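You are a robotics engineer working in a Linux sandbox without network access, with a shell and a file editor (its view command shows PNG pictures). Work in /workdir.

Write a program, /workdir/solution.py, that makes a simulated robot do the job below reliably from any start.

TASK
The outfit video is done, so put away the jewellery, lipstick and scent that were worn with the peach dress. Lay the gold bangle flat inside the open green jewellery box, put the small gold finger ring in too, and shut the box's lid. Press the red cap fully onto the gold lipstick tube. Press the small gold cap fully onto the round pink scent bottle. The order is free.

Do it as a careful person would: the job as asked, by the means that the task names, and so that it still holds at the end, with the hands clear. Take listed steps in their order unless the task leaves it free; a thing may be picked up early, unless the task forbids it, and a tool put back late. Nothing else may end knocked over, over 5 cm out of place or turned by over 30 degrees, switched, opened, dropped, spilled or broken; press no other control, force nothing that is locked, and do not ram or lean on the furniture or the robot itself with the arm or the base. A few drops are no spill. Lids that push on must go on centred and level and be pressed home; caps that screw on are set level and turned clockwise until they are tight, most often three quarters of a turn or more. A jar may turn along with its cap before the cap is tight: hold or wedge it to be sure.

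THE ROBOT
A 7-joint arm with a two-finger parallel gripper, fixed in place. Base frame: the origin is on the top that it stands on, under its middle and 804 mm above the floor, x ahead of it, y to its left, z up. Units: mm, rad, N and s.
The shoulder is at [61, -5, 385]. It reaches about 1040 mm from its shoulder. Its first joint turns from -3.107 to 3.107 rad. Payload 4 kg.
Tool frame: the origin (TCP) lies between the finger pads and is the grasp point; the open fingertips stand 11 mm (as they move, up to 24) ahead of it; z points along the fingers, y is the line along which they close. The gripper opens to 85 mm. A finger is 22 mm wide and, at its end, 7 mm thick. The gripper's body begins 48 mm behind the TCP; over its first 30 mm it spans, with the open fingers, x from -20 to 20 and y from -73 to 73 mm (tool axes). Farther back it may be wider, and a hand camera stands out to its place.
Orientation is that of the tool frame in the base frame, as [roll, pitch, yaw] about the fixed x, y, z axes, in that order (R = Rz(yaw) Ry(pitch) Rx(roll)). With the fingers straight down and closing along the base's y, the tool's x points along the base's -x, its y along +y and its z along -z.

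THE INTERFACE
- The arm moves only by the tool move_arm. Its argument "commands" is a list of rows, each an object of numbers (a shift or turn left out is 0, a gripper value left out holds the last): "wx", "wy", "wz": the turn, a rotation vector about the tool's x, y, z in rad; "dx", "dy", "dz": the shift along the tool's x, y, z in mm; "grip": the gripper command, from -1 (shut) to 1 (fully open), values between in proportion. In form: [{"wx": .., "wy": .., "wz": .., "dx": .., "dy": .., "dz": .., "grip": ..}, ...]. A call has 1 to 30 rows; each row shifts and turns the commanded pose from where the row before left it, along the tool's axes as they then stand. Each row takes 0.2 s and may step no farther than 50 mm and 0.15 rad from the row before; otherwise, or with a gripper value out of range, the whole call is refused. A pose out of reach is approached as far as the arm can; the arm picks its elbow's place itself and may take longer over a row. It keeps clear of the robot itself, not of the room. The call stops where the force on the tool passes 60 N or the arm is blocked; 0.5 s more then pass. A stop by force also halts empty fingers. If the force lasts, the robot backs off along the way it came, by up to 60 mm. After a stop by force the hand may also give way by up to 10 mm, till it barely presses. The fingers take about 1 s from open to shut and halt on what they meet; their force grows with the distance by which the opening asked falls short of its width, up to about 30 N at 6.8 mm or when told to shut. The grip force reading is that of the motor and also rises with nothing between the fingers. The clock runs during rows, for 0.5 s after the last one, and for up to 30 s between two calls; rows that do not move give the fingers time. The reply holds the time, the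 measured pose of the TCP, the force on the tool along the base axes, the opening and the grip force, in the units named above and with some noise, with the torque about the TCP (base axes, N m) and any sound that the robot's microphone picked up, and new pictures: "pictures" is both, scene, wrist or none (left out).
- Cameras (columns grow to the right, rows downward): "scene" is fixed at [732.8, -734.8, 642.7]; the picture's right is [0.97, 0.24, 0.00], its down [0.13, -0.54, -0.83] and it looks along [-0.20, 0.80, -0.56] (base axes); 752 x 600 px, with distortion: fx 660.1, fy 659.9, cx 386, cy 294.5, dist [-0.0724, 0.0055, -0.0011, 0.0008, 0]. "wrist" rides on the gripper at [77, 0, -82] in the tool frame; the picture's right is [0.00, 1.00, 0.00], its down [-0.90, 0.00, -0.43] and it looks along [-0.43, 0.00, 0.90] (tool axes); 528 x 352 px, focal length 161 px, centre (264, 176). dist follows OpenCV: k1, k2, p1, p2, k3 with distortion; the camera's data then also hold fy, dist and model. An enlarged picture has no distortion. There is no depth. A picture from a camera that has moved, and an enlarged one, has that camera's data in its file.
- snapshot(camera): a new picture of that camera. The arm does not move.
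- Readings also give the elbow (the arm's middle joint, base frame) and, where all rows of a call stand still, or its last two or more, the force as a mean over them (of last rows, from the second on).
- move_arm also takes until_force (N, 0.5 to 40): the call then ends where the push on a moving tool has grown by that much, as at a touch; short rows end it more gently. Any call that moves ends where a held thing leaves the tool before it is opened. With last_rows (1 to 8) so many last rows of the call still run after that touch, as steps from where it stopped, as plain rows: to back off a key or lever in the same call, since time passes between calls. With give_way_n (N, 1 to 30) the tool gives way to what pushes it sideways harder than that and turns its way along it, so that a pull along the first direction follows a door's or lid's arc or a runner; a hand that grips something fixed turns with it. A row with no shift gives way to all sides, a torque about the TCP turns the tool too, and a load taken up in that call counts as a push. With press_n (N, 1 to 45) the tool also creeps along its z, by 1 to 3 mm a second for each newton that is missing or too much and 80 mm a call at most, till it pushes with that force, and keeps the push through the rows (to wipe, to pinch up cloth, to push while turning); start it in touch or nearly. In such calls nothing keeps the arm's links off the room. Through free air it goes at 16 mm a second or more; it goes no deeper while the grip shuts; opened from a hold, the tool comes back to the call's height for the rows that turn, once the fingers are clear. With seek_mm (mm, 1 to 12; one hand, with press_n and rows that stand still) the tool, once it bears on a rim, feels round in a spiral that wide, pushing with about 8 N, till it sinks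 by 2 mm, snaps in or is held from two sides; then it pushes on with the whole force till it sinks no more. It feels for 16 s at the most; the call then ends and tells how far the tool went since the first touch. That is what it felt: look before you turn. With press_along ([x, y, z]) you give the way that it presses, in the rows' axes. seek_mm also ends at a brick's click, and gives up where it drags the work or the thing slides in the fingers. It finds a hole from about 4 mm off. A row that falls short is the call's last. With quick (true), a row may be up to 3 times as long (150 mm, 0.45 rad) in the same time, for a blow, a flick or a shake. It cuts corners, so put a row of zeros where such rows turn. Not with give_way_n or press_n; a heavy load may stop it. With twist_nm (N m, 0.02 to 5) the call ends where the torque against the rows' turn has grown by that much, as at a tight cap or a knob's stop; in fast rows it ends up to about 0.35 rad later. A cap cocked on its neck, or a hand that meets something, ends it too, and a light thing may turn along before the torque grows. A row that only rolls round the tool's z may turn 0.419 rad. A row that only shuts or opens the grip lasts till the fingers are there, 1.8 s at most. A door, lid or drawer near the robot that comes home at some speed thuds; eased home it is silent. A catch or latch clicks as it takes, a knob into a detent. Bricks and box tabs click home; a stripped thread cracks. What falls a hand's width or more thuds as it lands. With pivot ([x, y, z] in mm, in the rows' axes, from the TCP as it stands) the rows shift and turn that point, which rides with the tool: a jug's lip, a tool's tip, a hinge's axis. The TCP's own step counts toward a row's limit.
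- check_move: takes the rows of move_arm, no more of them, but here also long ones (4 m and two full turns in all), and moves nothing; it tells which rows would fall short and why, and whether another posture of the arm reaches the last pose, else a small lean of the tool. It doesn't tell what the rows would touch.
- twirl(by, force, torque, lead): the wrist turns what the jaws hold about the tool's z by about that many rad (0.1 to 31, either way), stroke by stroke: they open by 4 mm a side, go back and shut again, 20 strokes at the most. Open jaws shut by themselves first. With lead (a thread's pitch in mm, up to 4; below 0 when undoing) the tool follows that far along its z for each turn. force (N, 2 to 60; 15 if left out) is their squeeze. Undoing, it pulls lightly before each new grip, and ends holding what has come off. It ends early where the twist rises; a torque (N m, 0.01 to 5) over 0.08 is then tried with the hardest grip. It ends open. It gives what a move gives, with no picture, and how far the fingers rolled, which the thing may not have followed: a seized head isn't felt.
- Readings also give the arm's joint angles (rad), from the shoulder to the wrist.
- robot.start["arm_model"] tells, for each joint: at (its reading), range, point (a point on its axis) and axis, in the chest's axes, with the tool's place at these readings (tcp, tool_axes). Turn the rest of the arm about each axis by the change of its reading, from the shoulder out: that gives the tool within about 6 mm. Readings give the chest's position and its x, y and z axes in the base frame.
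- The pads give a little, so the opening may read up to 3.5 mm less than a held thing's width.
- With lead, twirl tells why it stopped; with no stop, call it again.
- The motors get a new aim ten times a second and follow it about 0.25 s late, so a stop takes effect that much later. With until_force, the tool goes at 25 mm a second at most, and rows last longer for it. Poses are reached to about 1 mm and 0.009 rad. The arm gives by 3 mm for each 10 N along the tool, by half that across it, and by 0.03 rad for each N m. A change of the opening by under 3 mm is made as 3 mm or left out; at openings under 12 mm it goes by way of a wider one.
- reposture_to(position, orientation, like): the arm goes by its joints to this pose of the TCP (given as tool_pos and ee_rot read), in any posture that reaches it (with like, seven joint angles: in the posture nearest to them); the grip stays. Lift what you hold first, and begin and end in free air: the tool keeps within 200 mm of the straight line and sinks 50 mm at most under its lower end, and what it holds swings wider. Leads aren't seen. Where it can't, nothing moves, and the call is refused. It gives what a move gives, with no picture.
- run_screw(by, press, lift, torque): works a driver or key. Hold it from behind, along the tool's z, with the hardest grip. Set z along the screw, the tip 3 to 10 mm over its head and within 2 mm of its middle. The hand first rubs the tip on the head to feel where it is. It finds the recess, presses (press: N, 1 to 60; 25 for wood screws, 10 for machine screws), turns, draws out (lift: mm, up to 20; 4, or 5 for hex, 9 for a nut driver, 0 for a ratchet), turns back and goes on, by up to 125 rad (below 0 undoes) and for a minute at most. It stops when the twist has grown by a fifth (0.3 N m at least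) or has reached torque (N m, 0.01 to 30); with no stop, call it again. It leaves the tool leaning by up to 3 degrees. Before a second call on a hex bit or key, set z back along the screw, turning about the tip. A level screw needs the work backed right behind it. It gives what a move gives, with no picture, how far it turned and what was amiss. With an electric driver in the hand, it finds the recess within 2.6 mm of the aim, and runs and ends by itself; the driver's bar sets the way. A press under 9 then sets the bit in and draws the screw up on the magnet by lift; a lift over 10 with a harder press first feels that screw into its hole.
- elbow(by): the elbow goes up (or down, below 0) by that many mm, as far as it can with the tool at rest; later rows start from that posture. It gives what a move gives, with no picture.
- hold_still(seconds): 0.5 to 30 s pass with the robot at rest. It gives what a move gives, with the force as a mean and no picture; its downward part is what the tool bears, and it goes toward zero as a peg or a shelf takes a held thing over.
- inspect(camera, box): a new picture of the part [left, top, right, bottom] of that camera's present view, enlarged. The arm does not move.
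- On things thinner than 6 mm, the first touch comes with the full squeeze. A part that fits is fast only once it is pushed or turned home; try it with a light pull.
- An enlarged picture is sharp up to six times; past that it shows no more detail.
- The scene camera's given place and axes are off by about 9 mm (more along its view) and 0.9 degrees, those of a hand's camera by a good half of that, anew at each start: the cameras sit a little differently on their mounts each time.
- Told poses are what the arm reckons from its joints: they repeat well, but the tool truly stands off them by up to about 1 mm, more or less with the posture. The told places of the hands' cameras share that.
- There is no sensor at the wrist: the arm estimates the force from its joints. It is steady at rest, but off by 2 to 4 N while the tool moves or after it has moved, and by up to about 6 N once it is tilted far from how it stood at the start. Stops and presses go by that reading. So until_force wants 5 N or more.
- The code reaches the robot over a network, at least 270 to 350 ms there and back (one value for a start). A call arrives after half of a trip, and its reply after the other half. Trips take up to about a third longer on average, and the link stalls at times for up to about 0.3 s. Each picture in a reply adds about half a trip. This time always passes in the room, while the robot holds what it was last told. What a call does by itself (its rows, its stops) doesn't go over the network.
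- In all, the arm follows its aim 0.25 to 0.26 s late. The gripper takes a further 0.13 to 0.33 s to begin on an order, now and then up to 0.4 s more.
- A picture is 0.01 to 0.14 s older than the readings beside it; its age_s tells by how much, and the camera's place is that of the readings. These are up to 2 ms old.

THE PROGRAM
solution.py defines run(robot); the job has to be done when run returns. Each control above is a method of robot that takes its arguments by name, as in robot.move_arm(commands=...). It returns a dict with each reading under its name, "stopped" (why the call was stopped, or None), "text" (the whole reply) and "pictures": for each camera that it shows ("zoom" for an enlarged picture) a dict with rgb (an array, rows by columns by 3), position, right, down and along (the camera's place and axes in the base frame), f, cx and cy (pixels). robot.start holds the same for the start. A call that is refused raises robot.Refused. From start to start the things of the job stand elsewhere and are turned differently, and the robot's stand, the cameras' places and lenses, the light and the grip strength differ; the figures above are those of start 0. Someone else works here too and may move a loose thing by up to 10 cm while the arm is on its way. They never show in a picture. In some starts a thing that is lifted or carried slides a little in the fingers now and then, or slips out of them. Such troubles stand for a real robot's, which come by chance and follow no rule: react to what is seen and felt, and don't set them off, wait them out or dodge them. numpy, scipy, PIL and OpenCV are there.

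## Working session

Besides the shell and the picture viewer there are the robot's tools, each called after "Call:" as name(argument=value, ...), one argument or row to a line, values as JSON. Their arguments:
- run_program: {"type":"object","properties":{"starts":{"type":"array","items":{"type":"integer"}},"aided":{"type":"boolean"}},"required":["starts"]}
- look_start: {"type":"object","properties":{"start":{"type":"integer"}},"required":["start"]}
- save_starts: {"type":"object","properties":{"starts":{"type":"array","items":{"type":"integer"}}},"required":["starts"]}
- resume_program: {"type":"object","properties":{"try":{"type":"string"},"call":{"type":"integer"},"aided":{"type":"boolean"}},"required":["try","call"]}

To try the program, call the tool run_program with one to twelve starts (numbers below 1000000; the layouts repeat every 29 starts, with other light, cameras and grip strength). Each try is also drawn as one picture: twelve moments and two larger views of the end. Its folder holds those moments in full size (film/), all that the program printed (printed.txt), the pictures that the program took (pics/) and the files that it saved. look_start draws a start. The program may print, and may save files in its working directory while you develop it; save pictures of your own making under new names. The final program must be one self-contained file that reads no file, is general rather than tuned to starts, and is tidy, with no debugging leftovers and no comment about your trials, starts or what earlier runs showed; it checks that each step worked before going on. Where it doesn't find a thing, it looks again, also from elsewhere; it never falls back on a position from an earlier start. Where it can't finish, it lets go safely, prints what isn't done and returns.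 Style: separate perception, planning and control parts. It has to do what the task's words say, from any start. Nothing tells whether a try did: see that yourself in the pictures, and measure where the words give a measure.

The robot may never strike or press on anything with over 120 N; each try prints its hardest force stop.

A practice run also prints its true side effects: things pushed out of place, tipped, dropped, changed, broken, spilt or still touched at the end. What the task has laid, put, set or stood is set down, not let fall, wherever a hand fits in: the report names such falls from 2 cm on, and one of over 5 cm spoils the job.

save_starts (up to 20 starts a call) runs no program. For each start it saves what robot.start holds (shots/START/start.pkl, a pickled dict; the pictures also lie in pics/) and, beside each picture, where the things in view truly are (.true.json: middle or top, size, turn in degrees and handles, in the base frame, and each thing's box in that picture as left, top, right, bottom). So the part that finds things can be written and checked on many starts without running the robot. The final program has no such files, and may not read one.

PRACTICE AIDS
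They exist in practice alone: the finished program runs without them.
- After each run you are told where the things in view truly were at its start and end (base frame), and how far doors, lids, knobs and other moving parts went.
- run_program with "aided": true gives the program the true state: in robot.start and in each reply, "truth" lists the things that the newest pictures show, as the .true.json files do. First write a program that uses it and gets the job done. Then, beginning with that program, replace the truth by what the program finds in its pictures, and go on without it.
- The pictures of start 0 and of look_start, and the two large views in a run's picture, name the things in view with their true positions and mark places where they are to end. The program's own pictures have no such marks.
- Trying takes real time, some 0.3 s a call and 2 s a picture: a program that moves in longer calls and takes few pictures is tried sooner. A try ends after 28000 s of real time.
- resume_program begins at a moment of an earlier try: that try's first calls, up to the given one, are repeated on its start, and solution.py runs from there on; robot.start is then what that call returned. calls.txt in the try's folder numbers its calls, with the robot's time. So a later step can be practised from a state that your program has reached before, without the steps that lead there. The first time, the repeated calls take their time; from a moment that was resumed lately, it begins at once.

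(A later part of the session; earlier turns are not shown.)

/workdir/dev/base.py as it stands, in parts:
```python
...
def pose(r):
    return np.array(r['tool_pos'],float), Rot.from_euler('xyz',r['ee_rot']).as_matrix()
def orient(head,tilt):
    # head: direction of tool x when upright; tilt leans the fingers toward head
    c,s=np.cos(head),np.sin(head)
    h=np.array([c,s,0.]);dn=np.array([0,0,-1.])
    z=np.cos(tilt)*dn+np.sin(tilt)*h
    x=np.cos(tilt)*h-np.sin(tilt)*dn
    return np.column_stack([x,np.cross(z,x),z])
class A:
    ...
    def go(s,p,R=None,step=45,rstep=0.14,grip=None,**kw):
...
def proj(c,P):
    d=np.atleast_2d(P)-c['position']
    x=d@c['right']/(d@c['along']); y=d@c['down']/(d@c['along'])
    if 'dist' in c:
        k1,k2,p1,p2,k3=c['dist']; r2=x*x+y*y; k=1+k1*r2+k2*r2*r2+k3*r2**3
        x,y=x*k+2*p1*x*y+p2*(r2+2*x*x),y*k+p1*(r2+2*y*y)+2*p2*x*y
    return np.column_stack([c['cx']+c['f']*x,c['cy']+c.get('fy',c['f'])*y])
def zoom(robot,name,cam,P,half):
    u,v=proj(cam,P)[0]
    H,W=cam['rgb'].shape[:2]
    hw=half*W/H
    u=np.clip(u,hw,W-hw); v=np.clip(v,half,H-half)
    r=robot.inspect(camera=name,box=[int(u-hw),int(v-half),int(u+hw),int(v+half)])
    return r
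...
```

View /workdir/dev/t.jpg

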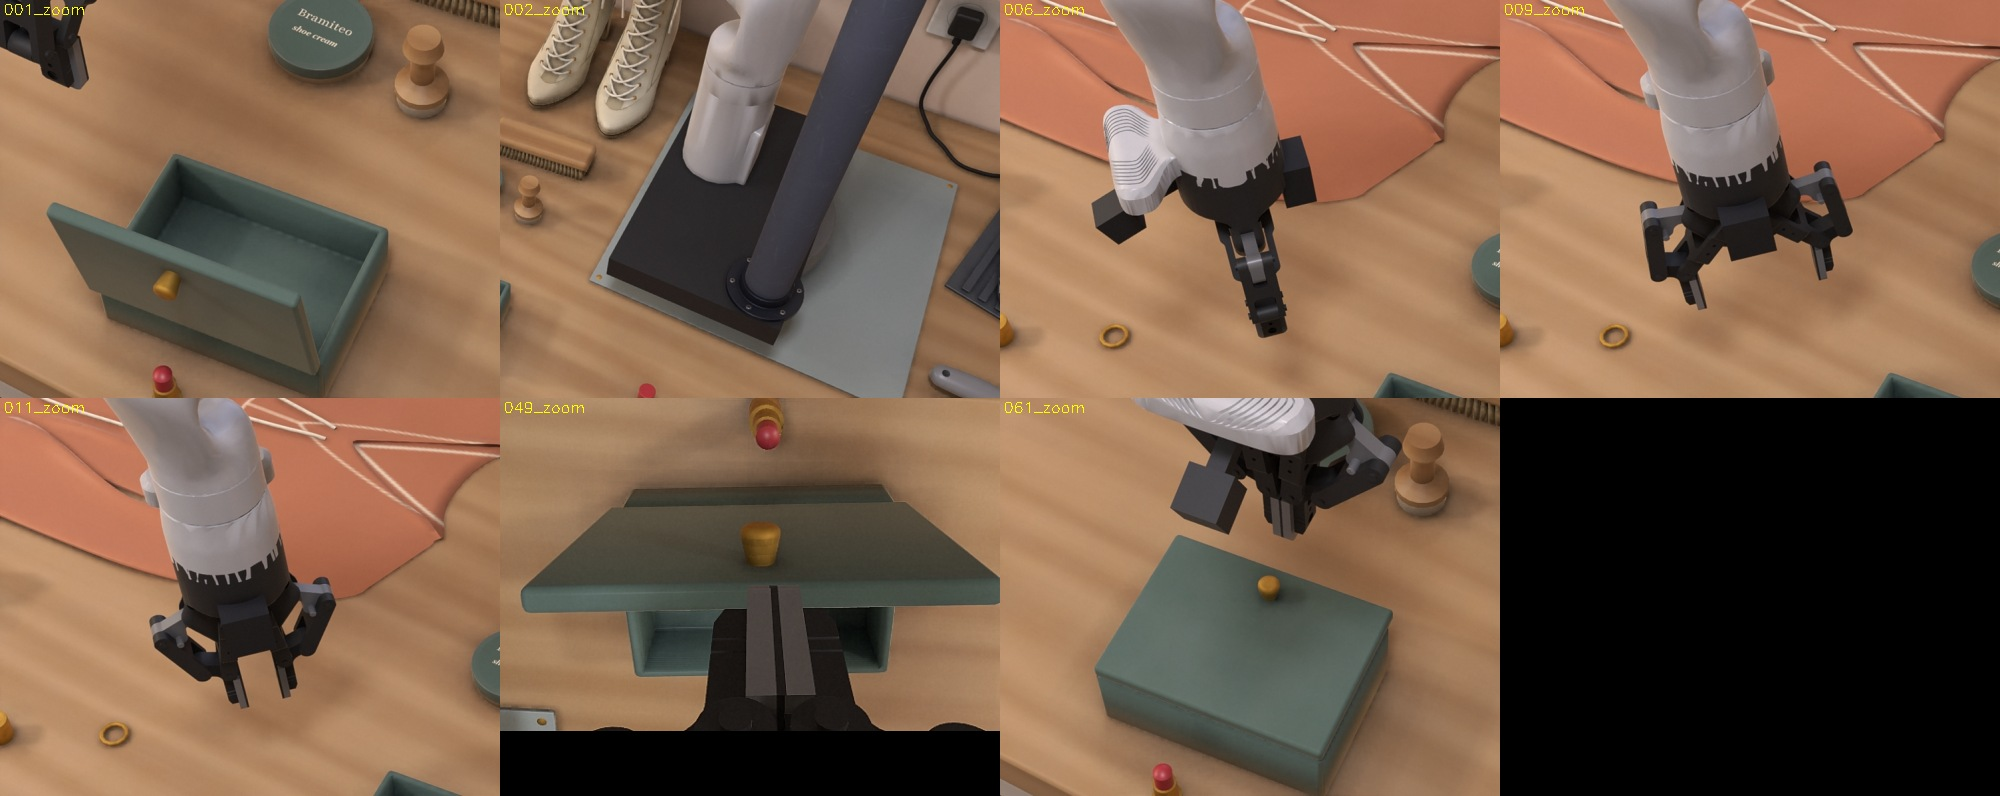

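```bash
cd /workdir; cat > dev/data.py <<'E'
import pickle, json, numpy as np, cv2
def load(s): return pickle.load(open(f'/workdir/shots/{s}/start.pkl','rb'))
def truth(s):
    out={}
    for c in ['scene','wrist']:
        for t in json.load(open(f'/workdir/shots/{s}/pics/000_{c}.true.json'))['things']:
            if 'centre' in t: out.setdefault(t['name'],t)
    return out
def loadpic(path):
    d=json.load(open(path[:-4]+'.json'))
    d={k:(np.array(v) if isinstance(v,list) else v) for k,v in d.items()}
    d['rgb']=cv2.imread(path)[:,:,::-1].copy()
    return d
E
cat > dev/crops.py <<'E'
import sys; sys.path.insert(0,'dev')
from data import *; from base import proj
rows=[]
names=['bangle','ring','red lipstick','red lipstick cap','rose scent bottle']
for half in [range(0,15),range(15,30)]:
  for n in names:
    r=[]
    for s in half:
        c=np.zeros((110,110,3),np.uint8)
        if s<29:
            d=load(s); T=truth(s); p=d['pictures']['scene']
            if n in T:
                u,v=proj(p,T[n]['centre'])[0]; h=34 if n in('bangle','rose scent bottle') else 24
                c=cv2.resize(cv2.getRectSubPix(p['rgb'],(2*h,2*h),(u,v)),(110,110),interpolation=cv2.INTER_CUBIC)
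        r.append(c)
    rows.append(np.hstack(r))
cv2.imwrite('dev/t.jpg',np.vstack(rows)[:,:,::-1],[1,95])
E
python3 dev/crops.py
```

```text
(no output)
```

View /workdir/dev/t.jpg

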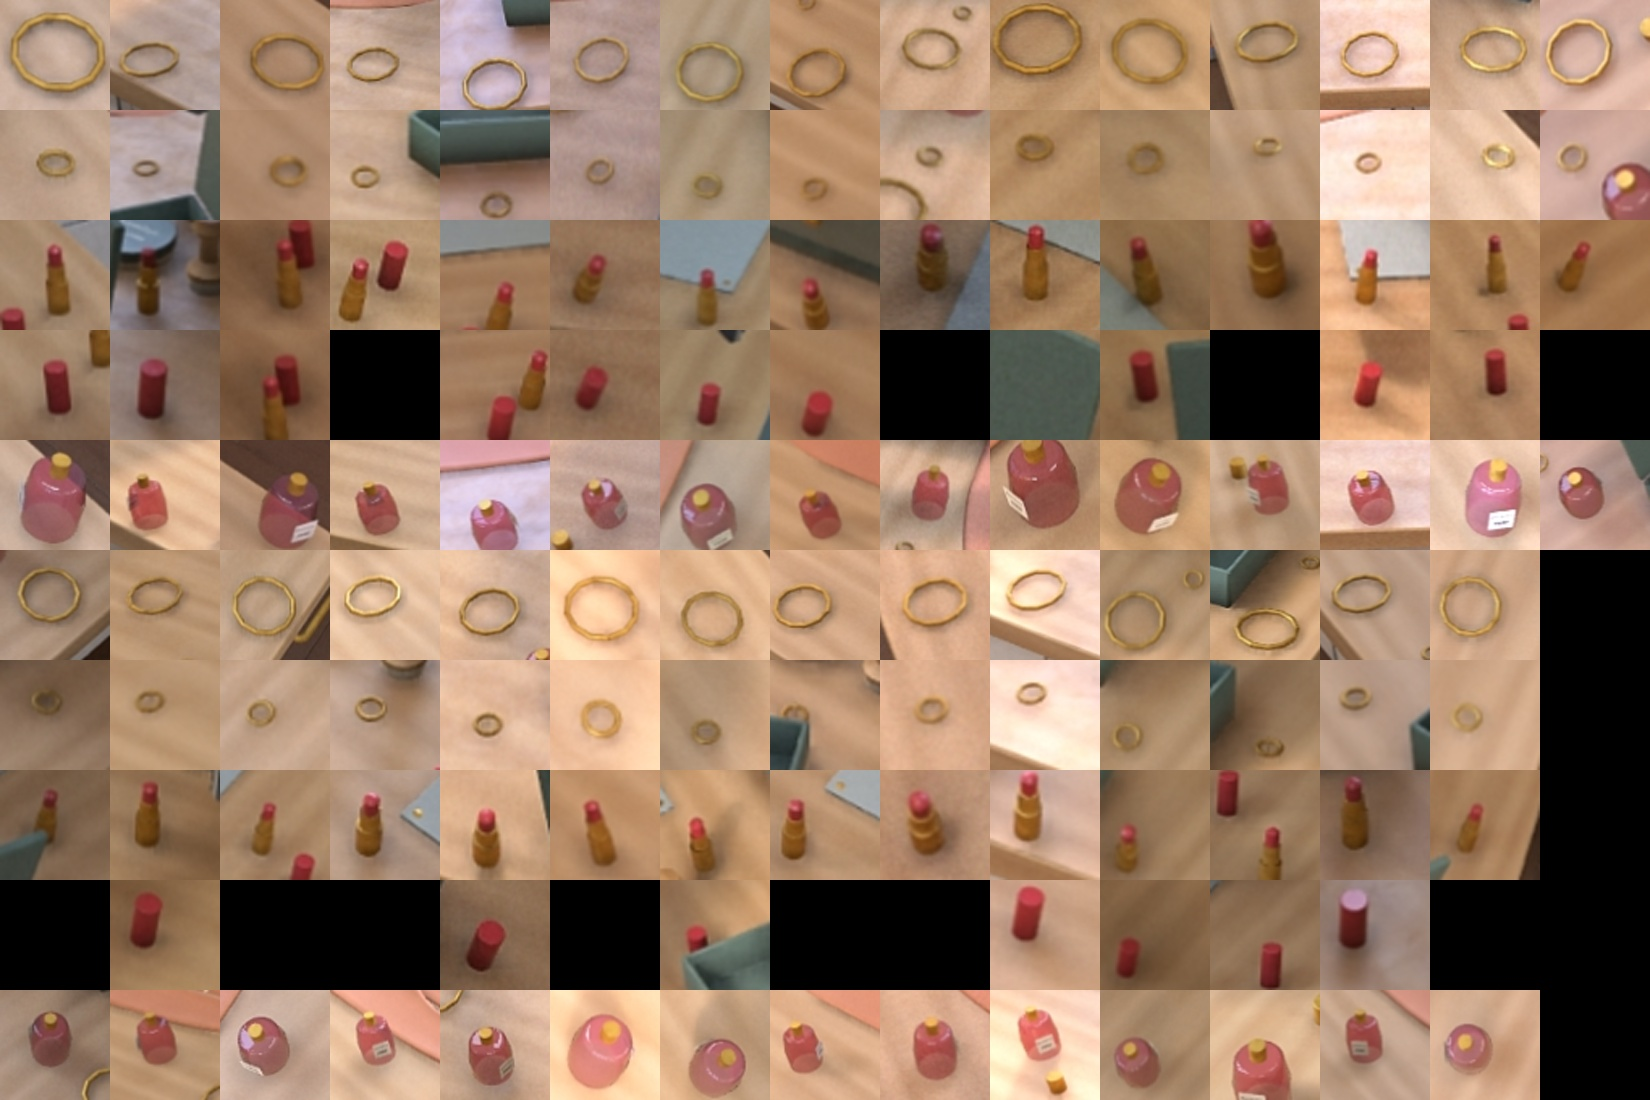

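```bash
cd /workdir; cat dev/base.py > solution.py; cat >> solution.py <<'E'
def run(robot):
    import builtins
    a=A(robot)
    for p,tl in [(np.array([400,-50,200.]),0),(np.array([880,-250,120.]),45)]:
        az=np.arctan2(p[1]+5,p[0]-61)
        R=orient(az,np.radians(tl))
        a.go([p[0],p[1],250],R); a.go(p,R)
        er=np.array([np.cos(az),np.sin(az),0]); et=np.array([-er[1],er[0],0]); ez=np.array([0,0,1.])
        B=np.array([er,et,ez])
        def step(d):
            rows=a.rows(a.p+d,a.R); a.p=a.p+d
            r=robot.move_arm(commands=rows); return B@(pose(r)[0]-p)
        for name,dirn,k in [('tan',et,1),('rad',er,0)]:
            out=[]
            for s in [1]*10+[-1]*14+[1]*4:
                m=step(dirn*0.25*s); out.append('%.2f:%.1f'%((B@(a.p-p))[k],m[k]))
            print('EXP',name,' '.join(out))
        print('EXP still',' '.join(str(step(0*et).round(1)) for i in range(6)))
        print('EXP down',' '.join(str((step(-2*ez)-B@(a.p-p)).round(1)) for i in range(20)))
        print('EXP updown',' '.join(str((step(15*ez*(-1)**i)-B@(a.p-p)).round(1)) for i in range(10)))
        a.go([p[0],p[1],250],R)
E
```

```text
(no output)
```

Call:
run_program(
  starts=[3],
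)

```text
start 3: the program ran to its end; ended at 208 s after 190 calls; force stops 0; side effects: none; picture: runs/007_start3/film.png
truly, at the start (base frame, mm): bangle middle [600.0, -209.0, -1.0], turned 110.0 degrees; jewellery box top [394.0, 52.0, 2.0], turned 105.0 degrees; ring middle [529.0, 23.0, -2.0], turned -54.0 degrees; jewellery box middle [394.0, 52.0, 21.0], turned 105.0 degrees; jewellery box lid middle [376.0, 119.0, 105.0], turned to 100.0 degrees (shut 0.0, open 100.0); red lipstick middle [293.0, 221.0, 28.0], turned 133.0 degrees; rose scent bottle middle [914.0, -327.0, 31.0], turned -179.0 degrees; polish lid middle [339.0, -170.0, 11.0], turned 135.0 degrees; polish tin middle [339.0, -170.0, 4.0], turned 135.0 degrees; polish dauber middle [283.0, -99.0, 33.0], turned 135.0 degrees; rose scent cap middle [771.0, -233.0, 7.0], turned 135.0 degrees; shoe brush middle [230.0, -194.0, 16.0], turned 140.0 degrees; third bench drawer middle [410.0, -67.0, -131.0], slid to -0.0 (shut 0.0, open 340.0)
truly, at the end (base frame, mm): bangle middle [600.0, -209.0, -1.0], turned 110.0 degrees; jewellery box top [394.0, 52.0, 2.0], turned 105.0 degrees; ring middle [529.0, 23.0, -2.0], turned -54.0 degrees; jewellery box middle [394.0, 52.0, 21.0], turned 105.0 degrees; jewellery box lid middle [376.0, 119.0, 105.0], turned to 100.0 degrees (shut 0.0, open 100.0); red lipstick middle [293.0, 221.0, 28.0], turned 133.0 degrees; rose scent bottle middle [914.0, -327.0, 31.0], turned -179.0 degrees; rose scent cap middle [771.0, -233.0, 7.0], turned 135.0 degrees; second bench drawer middle [767.0, -424.0, -131.0], slid to 0.0 (shut 0.0, open 340.0)
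truly, parts that move: jewellery box lid turns from 0 (shut) to 100 (open) degrees: 100 at the start, 100 to 100 on the way, 100 at the end; third bench drawer slides from 0 (shut) to 340 (open) mm: -0 at the start, -0 to -0 on the way, -0 at the end; second bench drawer slides from 0 (shut) to 340 (open) mm: 0 at the start, 0 to 0 on the way, 0 at the end
4 -0.50:0.4 -0.75:-0.7 -1.00:-0.6 -0.75:-0.7 -0.50:-0.6 -0.25:0.5 0.00:0.4
EXP still [ 0.4 -0.3 -0.3] [ 0.4 -0.3 -0.3] [ 0.4 -0.3 -0.3] [ 0.4 -0.3 -0.3] [ 0.4 -0.3 -0.3] [ 0.4 -0.3 -0.3]
EXP down [ 0.4 -0.5 -0.4] [ 0.1 -0.2 -0.5] [ 0.1 -0.4 -0.6] [ 0.4 -0.4 -0.8] [ 0.2 -0.3 -1.3] [ 0.  -0.1 -0.9] [ 0.  -0.3 -1.1] [ 0.4 -0.4 -0.4] [ 0.3 -0.4 -0.6] [ 0.4 -0.4 -0.8] [ 0.2 -0.3 -0.6] [ 0.  -0.2 -0.9] [ 0.5 -0.4 -1.1] [ 0.3 -0.5 -0.9] [ 0.4 -0.3 -1.1] [ 0.3 -0.5 -1.2] [ 0.3 -0.4 -1.2] [-0.1 -0.5 -0.2] [ 0.7 -0.4 -0.9] [ 0.   0.  -1.3]
EXP updown [ 0.4 -0.7 -0.7] [-0.5 -0.1 -0.8] [-0.1 -0.6 -0.3] [ 0.1 -0.2 -0.8] [-0.2 -0.3 -0.6] [ 0.3 -0.6 -1.4] [ 0.3 -0.8 -0.7] [ 0.7 -0.4 -0.7] [-0.5 -0.5 -0.5] [-0.1  0.1 -0.9]
go [400. -50. 250.] err [-0.2 -0.6 -0.7] [-0.0016 -0.      0.001 ] None F [0.1, 0.4, 1.2] w 85.2 t 103.9 q [-0.    0.3   0.18  2.08 -0.08  0.76  0.1 ]
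go [ 880. -250.  250.] err [ 0.  -0.3 -1.6] [ 0.0007 -0.0034  0.0009] None F [0.2, 0.5, 1.2] w 85.2 t 107.3 q [-0.25  1.01  0.13  1.02 -0.3   0.34  0.22]
go [ 880. -250.  120.] err [ 2.  -0.2  3.5] [0.0014 0.0056 0.0002] None F [0.5, 0.3, 2.9] w 85.2 t 108.8 q [-0.28  1.2   0.04  1.04 -0.29  0.11  0.27]
EXP tan 0.25:0.2 0.50:0.1 0.75:0.2 1.00:1.4 1.25:1.3 1.50:1.3 1.75:1.3 2.00:1.3 2.25:2.3 2.50:2.2 2.25:2.2 2.00:2.1 1.75:1.2 1.50:1.3 1.25:1.3 1.00:1.3 0.75:1.3 0.50:0.3 0.25:0.5 0.00:0.5 -0.25:0.5 -0.50:0.5 -0.75:-0.9 -1.00:-0.7 -0.75:-0.7 -0.50:-0.7 -0.25:0.7 0.00:0.4
EXP rad 0.25:0.2 0.50:1.0 0.75:1.0 1.00:1.0 1.25:1.0 1.50:2.1 1.75:2.2 2.00:2.2 2.25:2.2 2.50:3.1 2.25:3.0 2.00:1.9 1.75:2.0 1.50:2.0 1.25:1.9 1.00:1.1 0.75:1.0 0.50:1.0 0.25:-0.1 0.00:0.3 -0.25:0.3 -0.50:-0.6 -0.75:-0.5 -1.00:-0.5 -0.75:-0.5 -0.50:-0.5 -0.25:-0.5 0.00:0.5
EXP still [ 0.5  0.2 -0.6] [ 0.5  0.2 -0.6] [ 0.5  0.2 -0.6] [ 0.5  0.2 -0.6] [ 0.5  0.2 -0.6] [ 0.5  0.2 -0.6]
EXP down [ 0.5  0.3 -0.9] [ 0.5  0.3 -0.4] [ 0.3  0.3 -0.2] [ 0.2  0.4 -0.7] [ 0.4  0.2 -0.5] [ 0.5  0.4 -0.5] [ 0.4  0.2 -0.5] [ 0.5  0.3 -0.4] [ 0.5  0.3 -0.7] [ 0.5  0.  -0.7] [ 0.5  0.3 -0.9] [ 0.5  0.4 -0.8] [ 0.5  0.2 -0.6] [-0.2  0.5 -0.6] [ 0.5  0.5 -0.5] [0.5 0.5 0.2] [0.5 0.4 0. ] [ 0.3  0.4 -0.5] [ 0.3  0.4 -0.5] [ 0.1  0.2 -0.6]
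EXP updown [ 0.2 -0.  -0.5] [0.7 0.5 0. ] [-0.2  0.2 -0.8] [ 0.5 -0.   0.3] [-0.1 -0.  -0.9] [ 0.2 -0.3 -0.1] [ 0.3  0.1 -0.6] [ 0.5  0.  -0.1] [ 0.  -0.1 -0.6] [0.2 0.2 0.5]
go [ 880. -250.  250.] err [0.2 0.5 0.7] [ 0.0021 -0.0014 -0.0005] None F [0.6, -0.3, 1.6] w 85.2 t 208.2 q [-0.25  1.01  0.12  1.02 -0.26  0.34  0.2 ]
```

```bash
cd /workdir; grep EXP runs/007*/printed.txt
```

```text
EXP tan 0.25:-0.2 0.50:-0.2 0.75:0.8 1.00:0.7 1.25:0.7 1.50:0.7 1.75:0.7 2.00:0.7 2.25:1.9 2.50:1.9 2.25:1.9 2.00:1.9 1.75:1.9 1.50:0.5 1.25:0.5 1.00:0.5 0.75:0.6 0.50:0.5 0.25:-0.5 0.00:-0.4 -0.25:-0.4 -0.50:-0.4 -0.75:-0.4 -1.00:-1.4 -0.75:-1.4 -0.50:-0.3 -0.25:-0.3 0.00:-0.3
EXP rad 0.25:0.2 0.50:0.2 0.75:1.1 1.00:1.1 1.25:1.1 1.50:2.7 1.75:2.7 2.00:2.7 2.25:2.7 2.50:3.3 2.25:3.3 2.00:2.1 1.75:2.2 1.50:2.2 1.25:2.2 1.00:1.6 0.75:1.1 0.50:1.2 0.25:0.4 0.00:0.4 -0.25:0.4 -0.50:0.4 -0.75:-0.7 -1.00:-0.6 -0.75:-0.7 -0.50:-0.6 -0.25:0.5 0.00:0.4
EXP still [ 0.4 -0.3 -0.3] [ 0.4 -0.3 -0.3] [ 0.4 -0.3 -0.3] [ 0.4 -0.3 -0.3] [ 0.4 -0.3 -0.3] [ 0.4 -0.3 -0.3]
EXP down [ 0.4 -0.5 -0.4] [ 0.1 -0.2 -0.5] [ 0.1 -0.4 -0.6] [ 0.4 -0.4 -0.8] [ 0.2 -0.3 -1.3] [ 0.  -0.1 -0.9] [ 0.  -0.3 -1.1] [ 0.4 -0.4 -0.4] [ 0.3 -0.4 -0.6] [ 0.4 -0.4 -0.8] [ 0.2 -0.3 -0.6] [ 0.  -0.2 -0.9] [ 0.5 -0.4 -1.1] [ 0.3 -0.5 -0.9] [ 0.4 -0.3 -1.1] [ 0.3 -0.5 -1.2] [ 0.3 -0.4 -1.2] [-0.1 -0.5 -0.2] [ 0.7 -0.4 -0.9] [ 0.   0.  -1.3]
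EXP updown [ 0.4 -0.7 -0.7] [-0.5 -0.1 -0.8] [-0.1 -0.6 -0.3] [ 0.1 -0.2 -0.8] [-0.2 -0.3 -0.6] [ 0.3 -0.6 -1.4] [ 0.3 -0.8 -0.7] [ 0.7 -0.4 -0.7] [-0.5 -0.5 -0.5] [-0.1  0.1 -0.9]
EXP tan 0.25:0.2 0.50:0.1 0.75:0.2 1.00:1.4 1.25:1.3 1.50:1.3 1.75:1.3 2.00:1.3 2.25:2.3 2.50:2.2 2.25:2.2 2.00:2.1 1.75:1.2 1.50:1.3 1.25:1.3 1.00:1.3 0.75:1.3 0.50:0.3 0.25:0.5 0.00:0.5 -0.25:0.5 -0.50:0.5 -0.75:-0.9 -1.00:-0.7 -0.75:-0.7 -0.50:-0.7 -0.25:0.7 0.00:0.4
EXP rad 0.25:0.2 0.50:1.0 0.75:1.0 1.00:1.0 1.25:1.0 1.50:2.1 1.75:2.2 2.00:2.2 2.25:2.2 2.50:3.1 2.25:3.0 2.00:1.9 1.75:2.0 1.50:2.0 1.25:1.9 1.00:1.1 0.75:1.0 0.50:1.0 0.25:-0.1 0.00:0.3 -0.25:0.3 -0.50:-0.6 -0.75:-0.5 -1.00:-0.5 -0.75:-0.5 -0.50:-0.5 -0.25:-0.5 0.00:0.5
EXP still [ 0.5  0.2 -0.6] [ 0.5  0.2 -0.6] [ 0.5  0.2 -0.6] [ 0.5  0.2 -0.6] [ 0.5  0.2 -0.6] [ 0.5  0.2 -0.6]
EXP down [ 0.5  0.3 -0.9] [ 0.5  0.3 -0.4] [ 0.3  0.3 -0.2] [ 0.2  0.4 -0.7] [ 0.4  0.2 -0.5] [ 0.5  0.4 -0.5] [ 0.4  0.2 -0.5] [ 0.5  0.3 -0.4] [ 0.5  0.3 -0.7] [ 0.5  0.  -0.7] [ 0.5  0.3 -0.9] [ 0.5  0.4 -0.8] [ 0.5  0.2 -0.6] [-0.2  0.5 -0.6] [ 0.5  0.5 -0.5] [0.5 0.5 0.2] [0.5 0.4 0. ] [ 0.3  0.4 -0.5] [ 0.3  0.4 -0.5] [ 0.1  0.2 -0.6]
EXP updown [ 0.2 -0.  -0.5] [0.7 0.5 0. ] [-0.2  0.2 -0.8] [ 0.5 -0.   0.3] [-0.1 -0.  -0.9] [ 0.2 -0.3 -0.1] [ 0.3  0.1 -0.6] [ 0.5  0.  -0.1] [ 0.  -0.1 -0.6] [0.2 0.2 0.5]
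```

```bash
cd /workdir; cat > dev/geo.py <<'E'
import sys; sys.path.insert(0,'dev')
from data import *; from base import *
import itertools
def back(c,uv,z):
    K=np.array([[c['f'],0,c['cx']],[0,c.get('fy',c['f']),c['cy']],[0,0,1]])
    x,y=cv2.undistortPoints(np.array([[uv]],float),K,c.get('dist',np.zeros(5)))[0,0]
    d=x*c['right']+y*c['down']+c['along']
    return c['position']+d*(z-c['position'][2])/d[2]
for s,pts in {7:[(452,352),(566,392),(556,360)],2:[(227,268),(171,222),(36,345),(153,238)],0:[(187,213),(72,320)],10:[(126,187),(56,325)],9:[(331,169),(497,157),(323,129),(457,128)],1:[(462,352),(574,385),(648,303),(566,368)]}.items():
    c=load(s)['pictures']['scene']
    print(s,[back(c,p,100)[:2].round(0) for p in pts])
def drawbox(im,c,p,R,lo,hi,col):
    C=np.array(list(itertools.product(*zip(lo,hi))),float)
    uv=proj(c,p+C@R.T)
    for i in range(8):
        for j in range(i):
            if bin(i^j).count('1')==1: cv2.line(im,tuple(uv[i].astype(int)),tuple(uv[j].astype(int)),col,1,cv2.LINE_AA)
ims=[]
sc=load(7)['pictures']['scene']; p=np.array([480,300,120.]); look=np.arctan2(*(p-sc['position'])[1::-1])
for f,h,w in [('006',look+np.pi/2,85),('009',look,85),('011',look,25)]:
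    c=loadpic(f'runs/006_start7/pics/{f}_zoom.png'); im=c['rgb'].copy(); R=orient(h,0)
    # remove the camera's offset using the ring's true place
    c['cx']+=0; 
    tip=11 if w==85 else 24
    obs={'006':None}
    uvr=proj(c,[627,335,-2])[0]; seen={'006':(114,336),'009':(114,336),'011':(114,336)}[f]
    c['cx']+=seen[0]*752/500-uvr[0]; c['cy']+=seen[1]*752/500-uvr[1]
    for sg in(1,-1):
        drawbox(im,c,p,R,(-11,sg*w/2,tip-38),(11,sg*(w/2+7),tip),(0,255,0))
    drawbox(im,c,p,R,(-20,-73,-78),(20,73,-48),(255,255,0))
    drawbox(im,c,p,R,(-62,-20,-125),(-38,20,-85),(0,255,255))
    drawbox(im,c,p,R,(64,-16,-116),(104,16,-74),(0,255,255))
    drawbox(im,c,p,R,(30,-48,-160),(80,48,-130),(255,0,255))
    ims.append(im[40:560,130:620])
cv2.imwrite('dev/t.jpg',np.hstack(ims)[:,:,::-1],[1,95])
E
python3 dev/geo.py
```

```text
7 [array([107., 262.]), array([-94., 246.]), array([-60., 194.])]
2 [array([117., 231.]), array([-109.,  238.]), array([  95., -100.]), array([-75., 182.])]
0 [array([128., 216.]), array([ 126., -123.])]
10 [array([115., 224.]), array([ 117., -111.])]
9 [array([  88., -130.]), array([ 80., 215.]), array([-132., -130.]), array([-92., 172.])]
1 [array([122., 232.]), array([-78., 205.]), array([ -76., -139.]), array([-46., 167.])]
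```

View /workdir/dev/t.jpg

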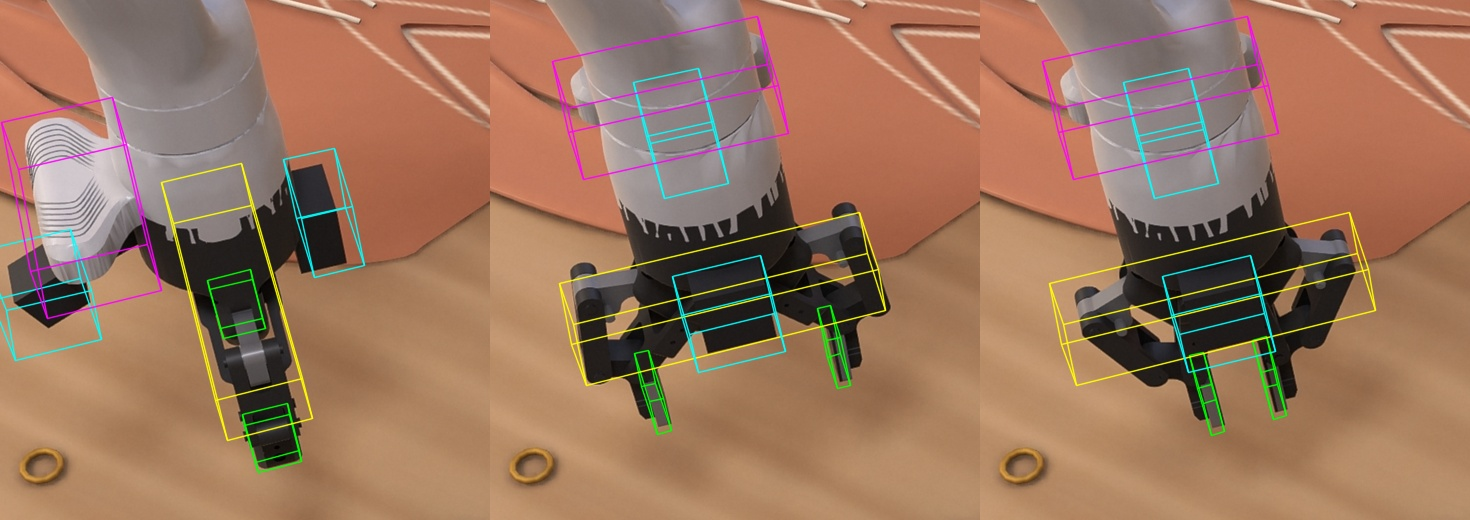

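```bash
cd /workdir; cat dev/base.py > solution.py; cat >> solution.py <<'E'
import json
def wrap(a): return (a+np.pi)%(2*np.pi)-np.pi
def cyl(p): return np.hypot(p[0]-60,p[1]),np.arctan2(p[1],p[0]-60)
def ht(R):
    h=np.arctan2(R[0,1],-R[1,1]); return h,np.arctan2(R[0,2]*np.cos(h)+R[1,2]*np.sin(h),-R[2,2])
def span(p,R): return np.linalg.norm(p-309.5*R[:,2]-[60,0,385])
def travel(a,p,h,t,**kw):
    r0,a0=cyl(a.p); r1,a1=cyl(p); h0,t0=ht(a.R); q=a.last['joint angles']
    rel0=wrap(h0-a0)
    if abs(rel0)>2.2 and rel0*(q[4]+q[6])<0: rel0-=2*np.pi*np.sign(rel0)
    rel1=wrap(h-a1); best=None
    sch=[lambda s:s,lambda s:min(1,2.5*s),lambda s:max(0,2.5*s-1.5)]
    for f in sch:
        for g in sch:
            P=[]
            for s in np.linspace(0,1,201):
                r=r0+s*(r1-r0); az=a0+s*(a1-a0)
                P.append((np.array([60+r*np.cos(az),r*np.sin(az),a.p[2]+s*(p[2]-a.p[2])]),orient(az+rel0+f(s)*(rel1-rel0),t0+g(s)*(t-t0))))
            sp=np.array([span(*x) for x in P[::10]]); m=min(20,715-sp.max(),sp.min()-290)
            if best is None or m>best[0]+1: best=(m,P)
    P=best[1]; rows=[]; cur=P[0]=(a.p,a.R); 
    for i in range(1,201):
        nx=P[i+1] if i<200 else None
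        if nx is None or np.linalg.norm(nx[0]-cur[0])>45 or Rot.from_matrix(cur[1].T@nx[1]).magnitude()>0.14:
            rows+=a.rows(P[i][0],P[i][1],49,0.149,None,*cur); cur=P[i]
    for i in range(0,len(rows),30):
        a.last=a.r.move_arm(commands=rows[i:i+30],**(kw if i+30>=len(rows) else {}))
    a.p,a.R=cur; mp,mR=pose(a.last)
    e=np.linalg.norm(mp-a.p)
    if e>3 or a.last['stopped']: print('TRAVEL',p.round(),round(rel1,2),round(t,2),'margin',round(best[0]),'err',e,a.last['stopped'],a.last['joint angles'])
    if e>8: a.p,a.R=mp,mR
    return a.last
def wcam(a):
    p,R=pose(a.last)
    return dict(position=p+R@[76.1,0,-81.4],right=R[:,1],down=R@[-.9027,0,-.4301],along=R@[-.4301,0,.9027],f=160.7,cx=264,cy=176,rgb=np.zeros((352,528,3)))
def run(robot):
    a=A(robot); D=[]
    T={t['name']:t for t in robot.start['truth'] if 'centre' in t}
    z0=T['jewellery box']['foot_top_z'][0]
    loc={'polish tin':(0,0),'red lipstick cap':(-99,382),'rose scent cap':(431,-63)}
    ref=[n for n in loc if n in T][0]
    for n,h in [('red lipstick cap',20),('rose scent cap',11)]:
        if n not in T:
            d=Rot.from_euler('z',T[ref]['yaw']-135,degrees=True).apply([*(np.array(loc[n])-loc[ref]),0])
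            T[n]=dict(centre=[T[ref]['centre'][0]+d[0],T[ref]['centre'][1]+d[1],z0+h])
    def keep(tag,r):
        for c,p in r['pictures'].items():
            D.append(dict(tag=tag,cam=c,pic=p,tool=pose(a.last),truth=r.get('truth'),q=a.last['joint angles']))
    keep('start',robot.start)
    for x in (0,336):
        for y in (0,268): keep('scene',robot.inspect(camera='scene',box=[x,y,x+416,y+332]))
    names=sorted(['bangle','ring','red lipstick','red lipstick cap','rose scent bottle','rose scent cap','jewellery box'],key=lambda n:cyl(T[n]['centre'])[1])
    if cyl(a.p)[1]>0: names=names[::-1]
    box=np.array(T['jewellery box']['centre'])
    cal=min(['bangle','ring','red lipstick cap'],key=lambda n:abs(cyl(T[n]['centre'])[0]-520))
    for n in names:
        c=np.array(T[n]['centre'],float); r,az=cyl(c); e=np.array([np.cos(az),np.sin(az),0])
        for zz in [230 if n!='jewellery box' else 280,110]:
            if zz<200 and (np.linalg.norm((c-box)[:2])<200 or r<330): continue
            for t in np.radians(np.arange(0,70,5)):
                R=orient(az,t); p=np.array([c[0],c[1],zz])-e*max(-20 if r<330 else 0,(R@[76,0,-81])@e+25)*(r>330)
                if span(p,R)<700: break
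            rr=travel(a,p,az,t,pictures='wrist'); keep(n+' wide',rr)
            if n!='jewellery box':
                dist=(c-rr['pictures']['wrist']['position'])@rr['pictures']['wrist']['along']
                keep(n,zoom(robot,'wrist',rr['pictures']['wrist'],c,max(30,161*(60 if n in('bangle','rose scent bottle') else 40)/dist)))
            if zz<200: travel(a,p+[0,0,120],az,t)
        if n==cal:
            et=np.array([-e[1],e[0],0])
            for dr,dt,zz,rel,t in [(0,0,200,-1.8,0),(0,0,200,0,0),(0,0,200,1.8,0),(0,0,340,1.8,0),(0,0,340,0,0),(0,0,340,-1.8,0),(-90,0,200,0,0),(-90,90,200,0,0),(-90,-90,200,0,0),(-60,0,200,0,0.4),(-60,0,200,0,-0.25)]:
                p=np.array([c[0],c[1],zz])+e*(dr+min(0,640-r))+et*dt
                travel(a,p,az+rel,t)
                w=wcam(a); dist=(c-w['position'])@w['along']
                keep('cal '+n,zoom(robot,'wrist',w,c,max(30,161*(60 if n=='bangle' else 40)/dist)))
    for d in D: d['pic']['rgb']=cv2.imencode('.png',d['pic']['rgb'])[1]
    pickle.dump(dict(T=T,D=D,z0=z0),open('data.pkl','wb'))
E
```

```text
(no output)
```

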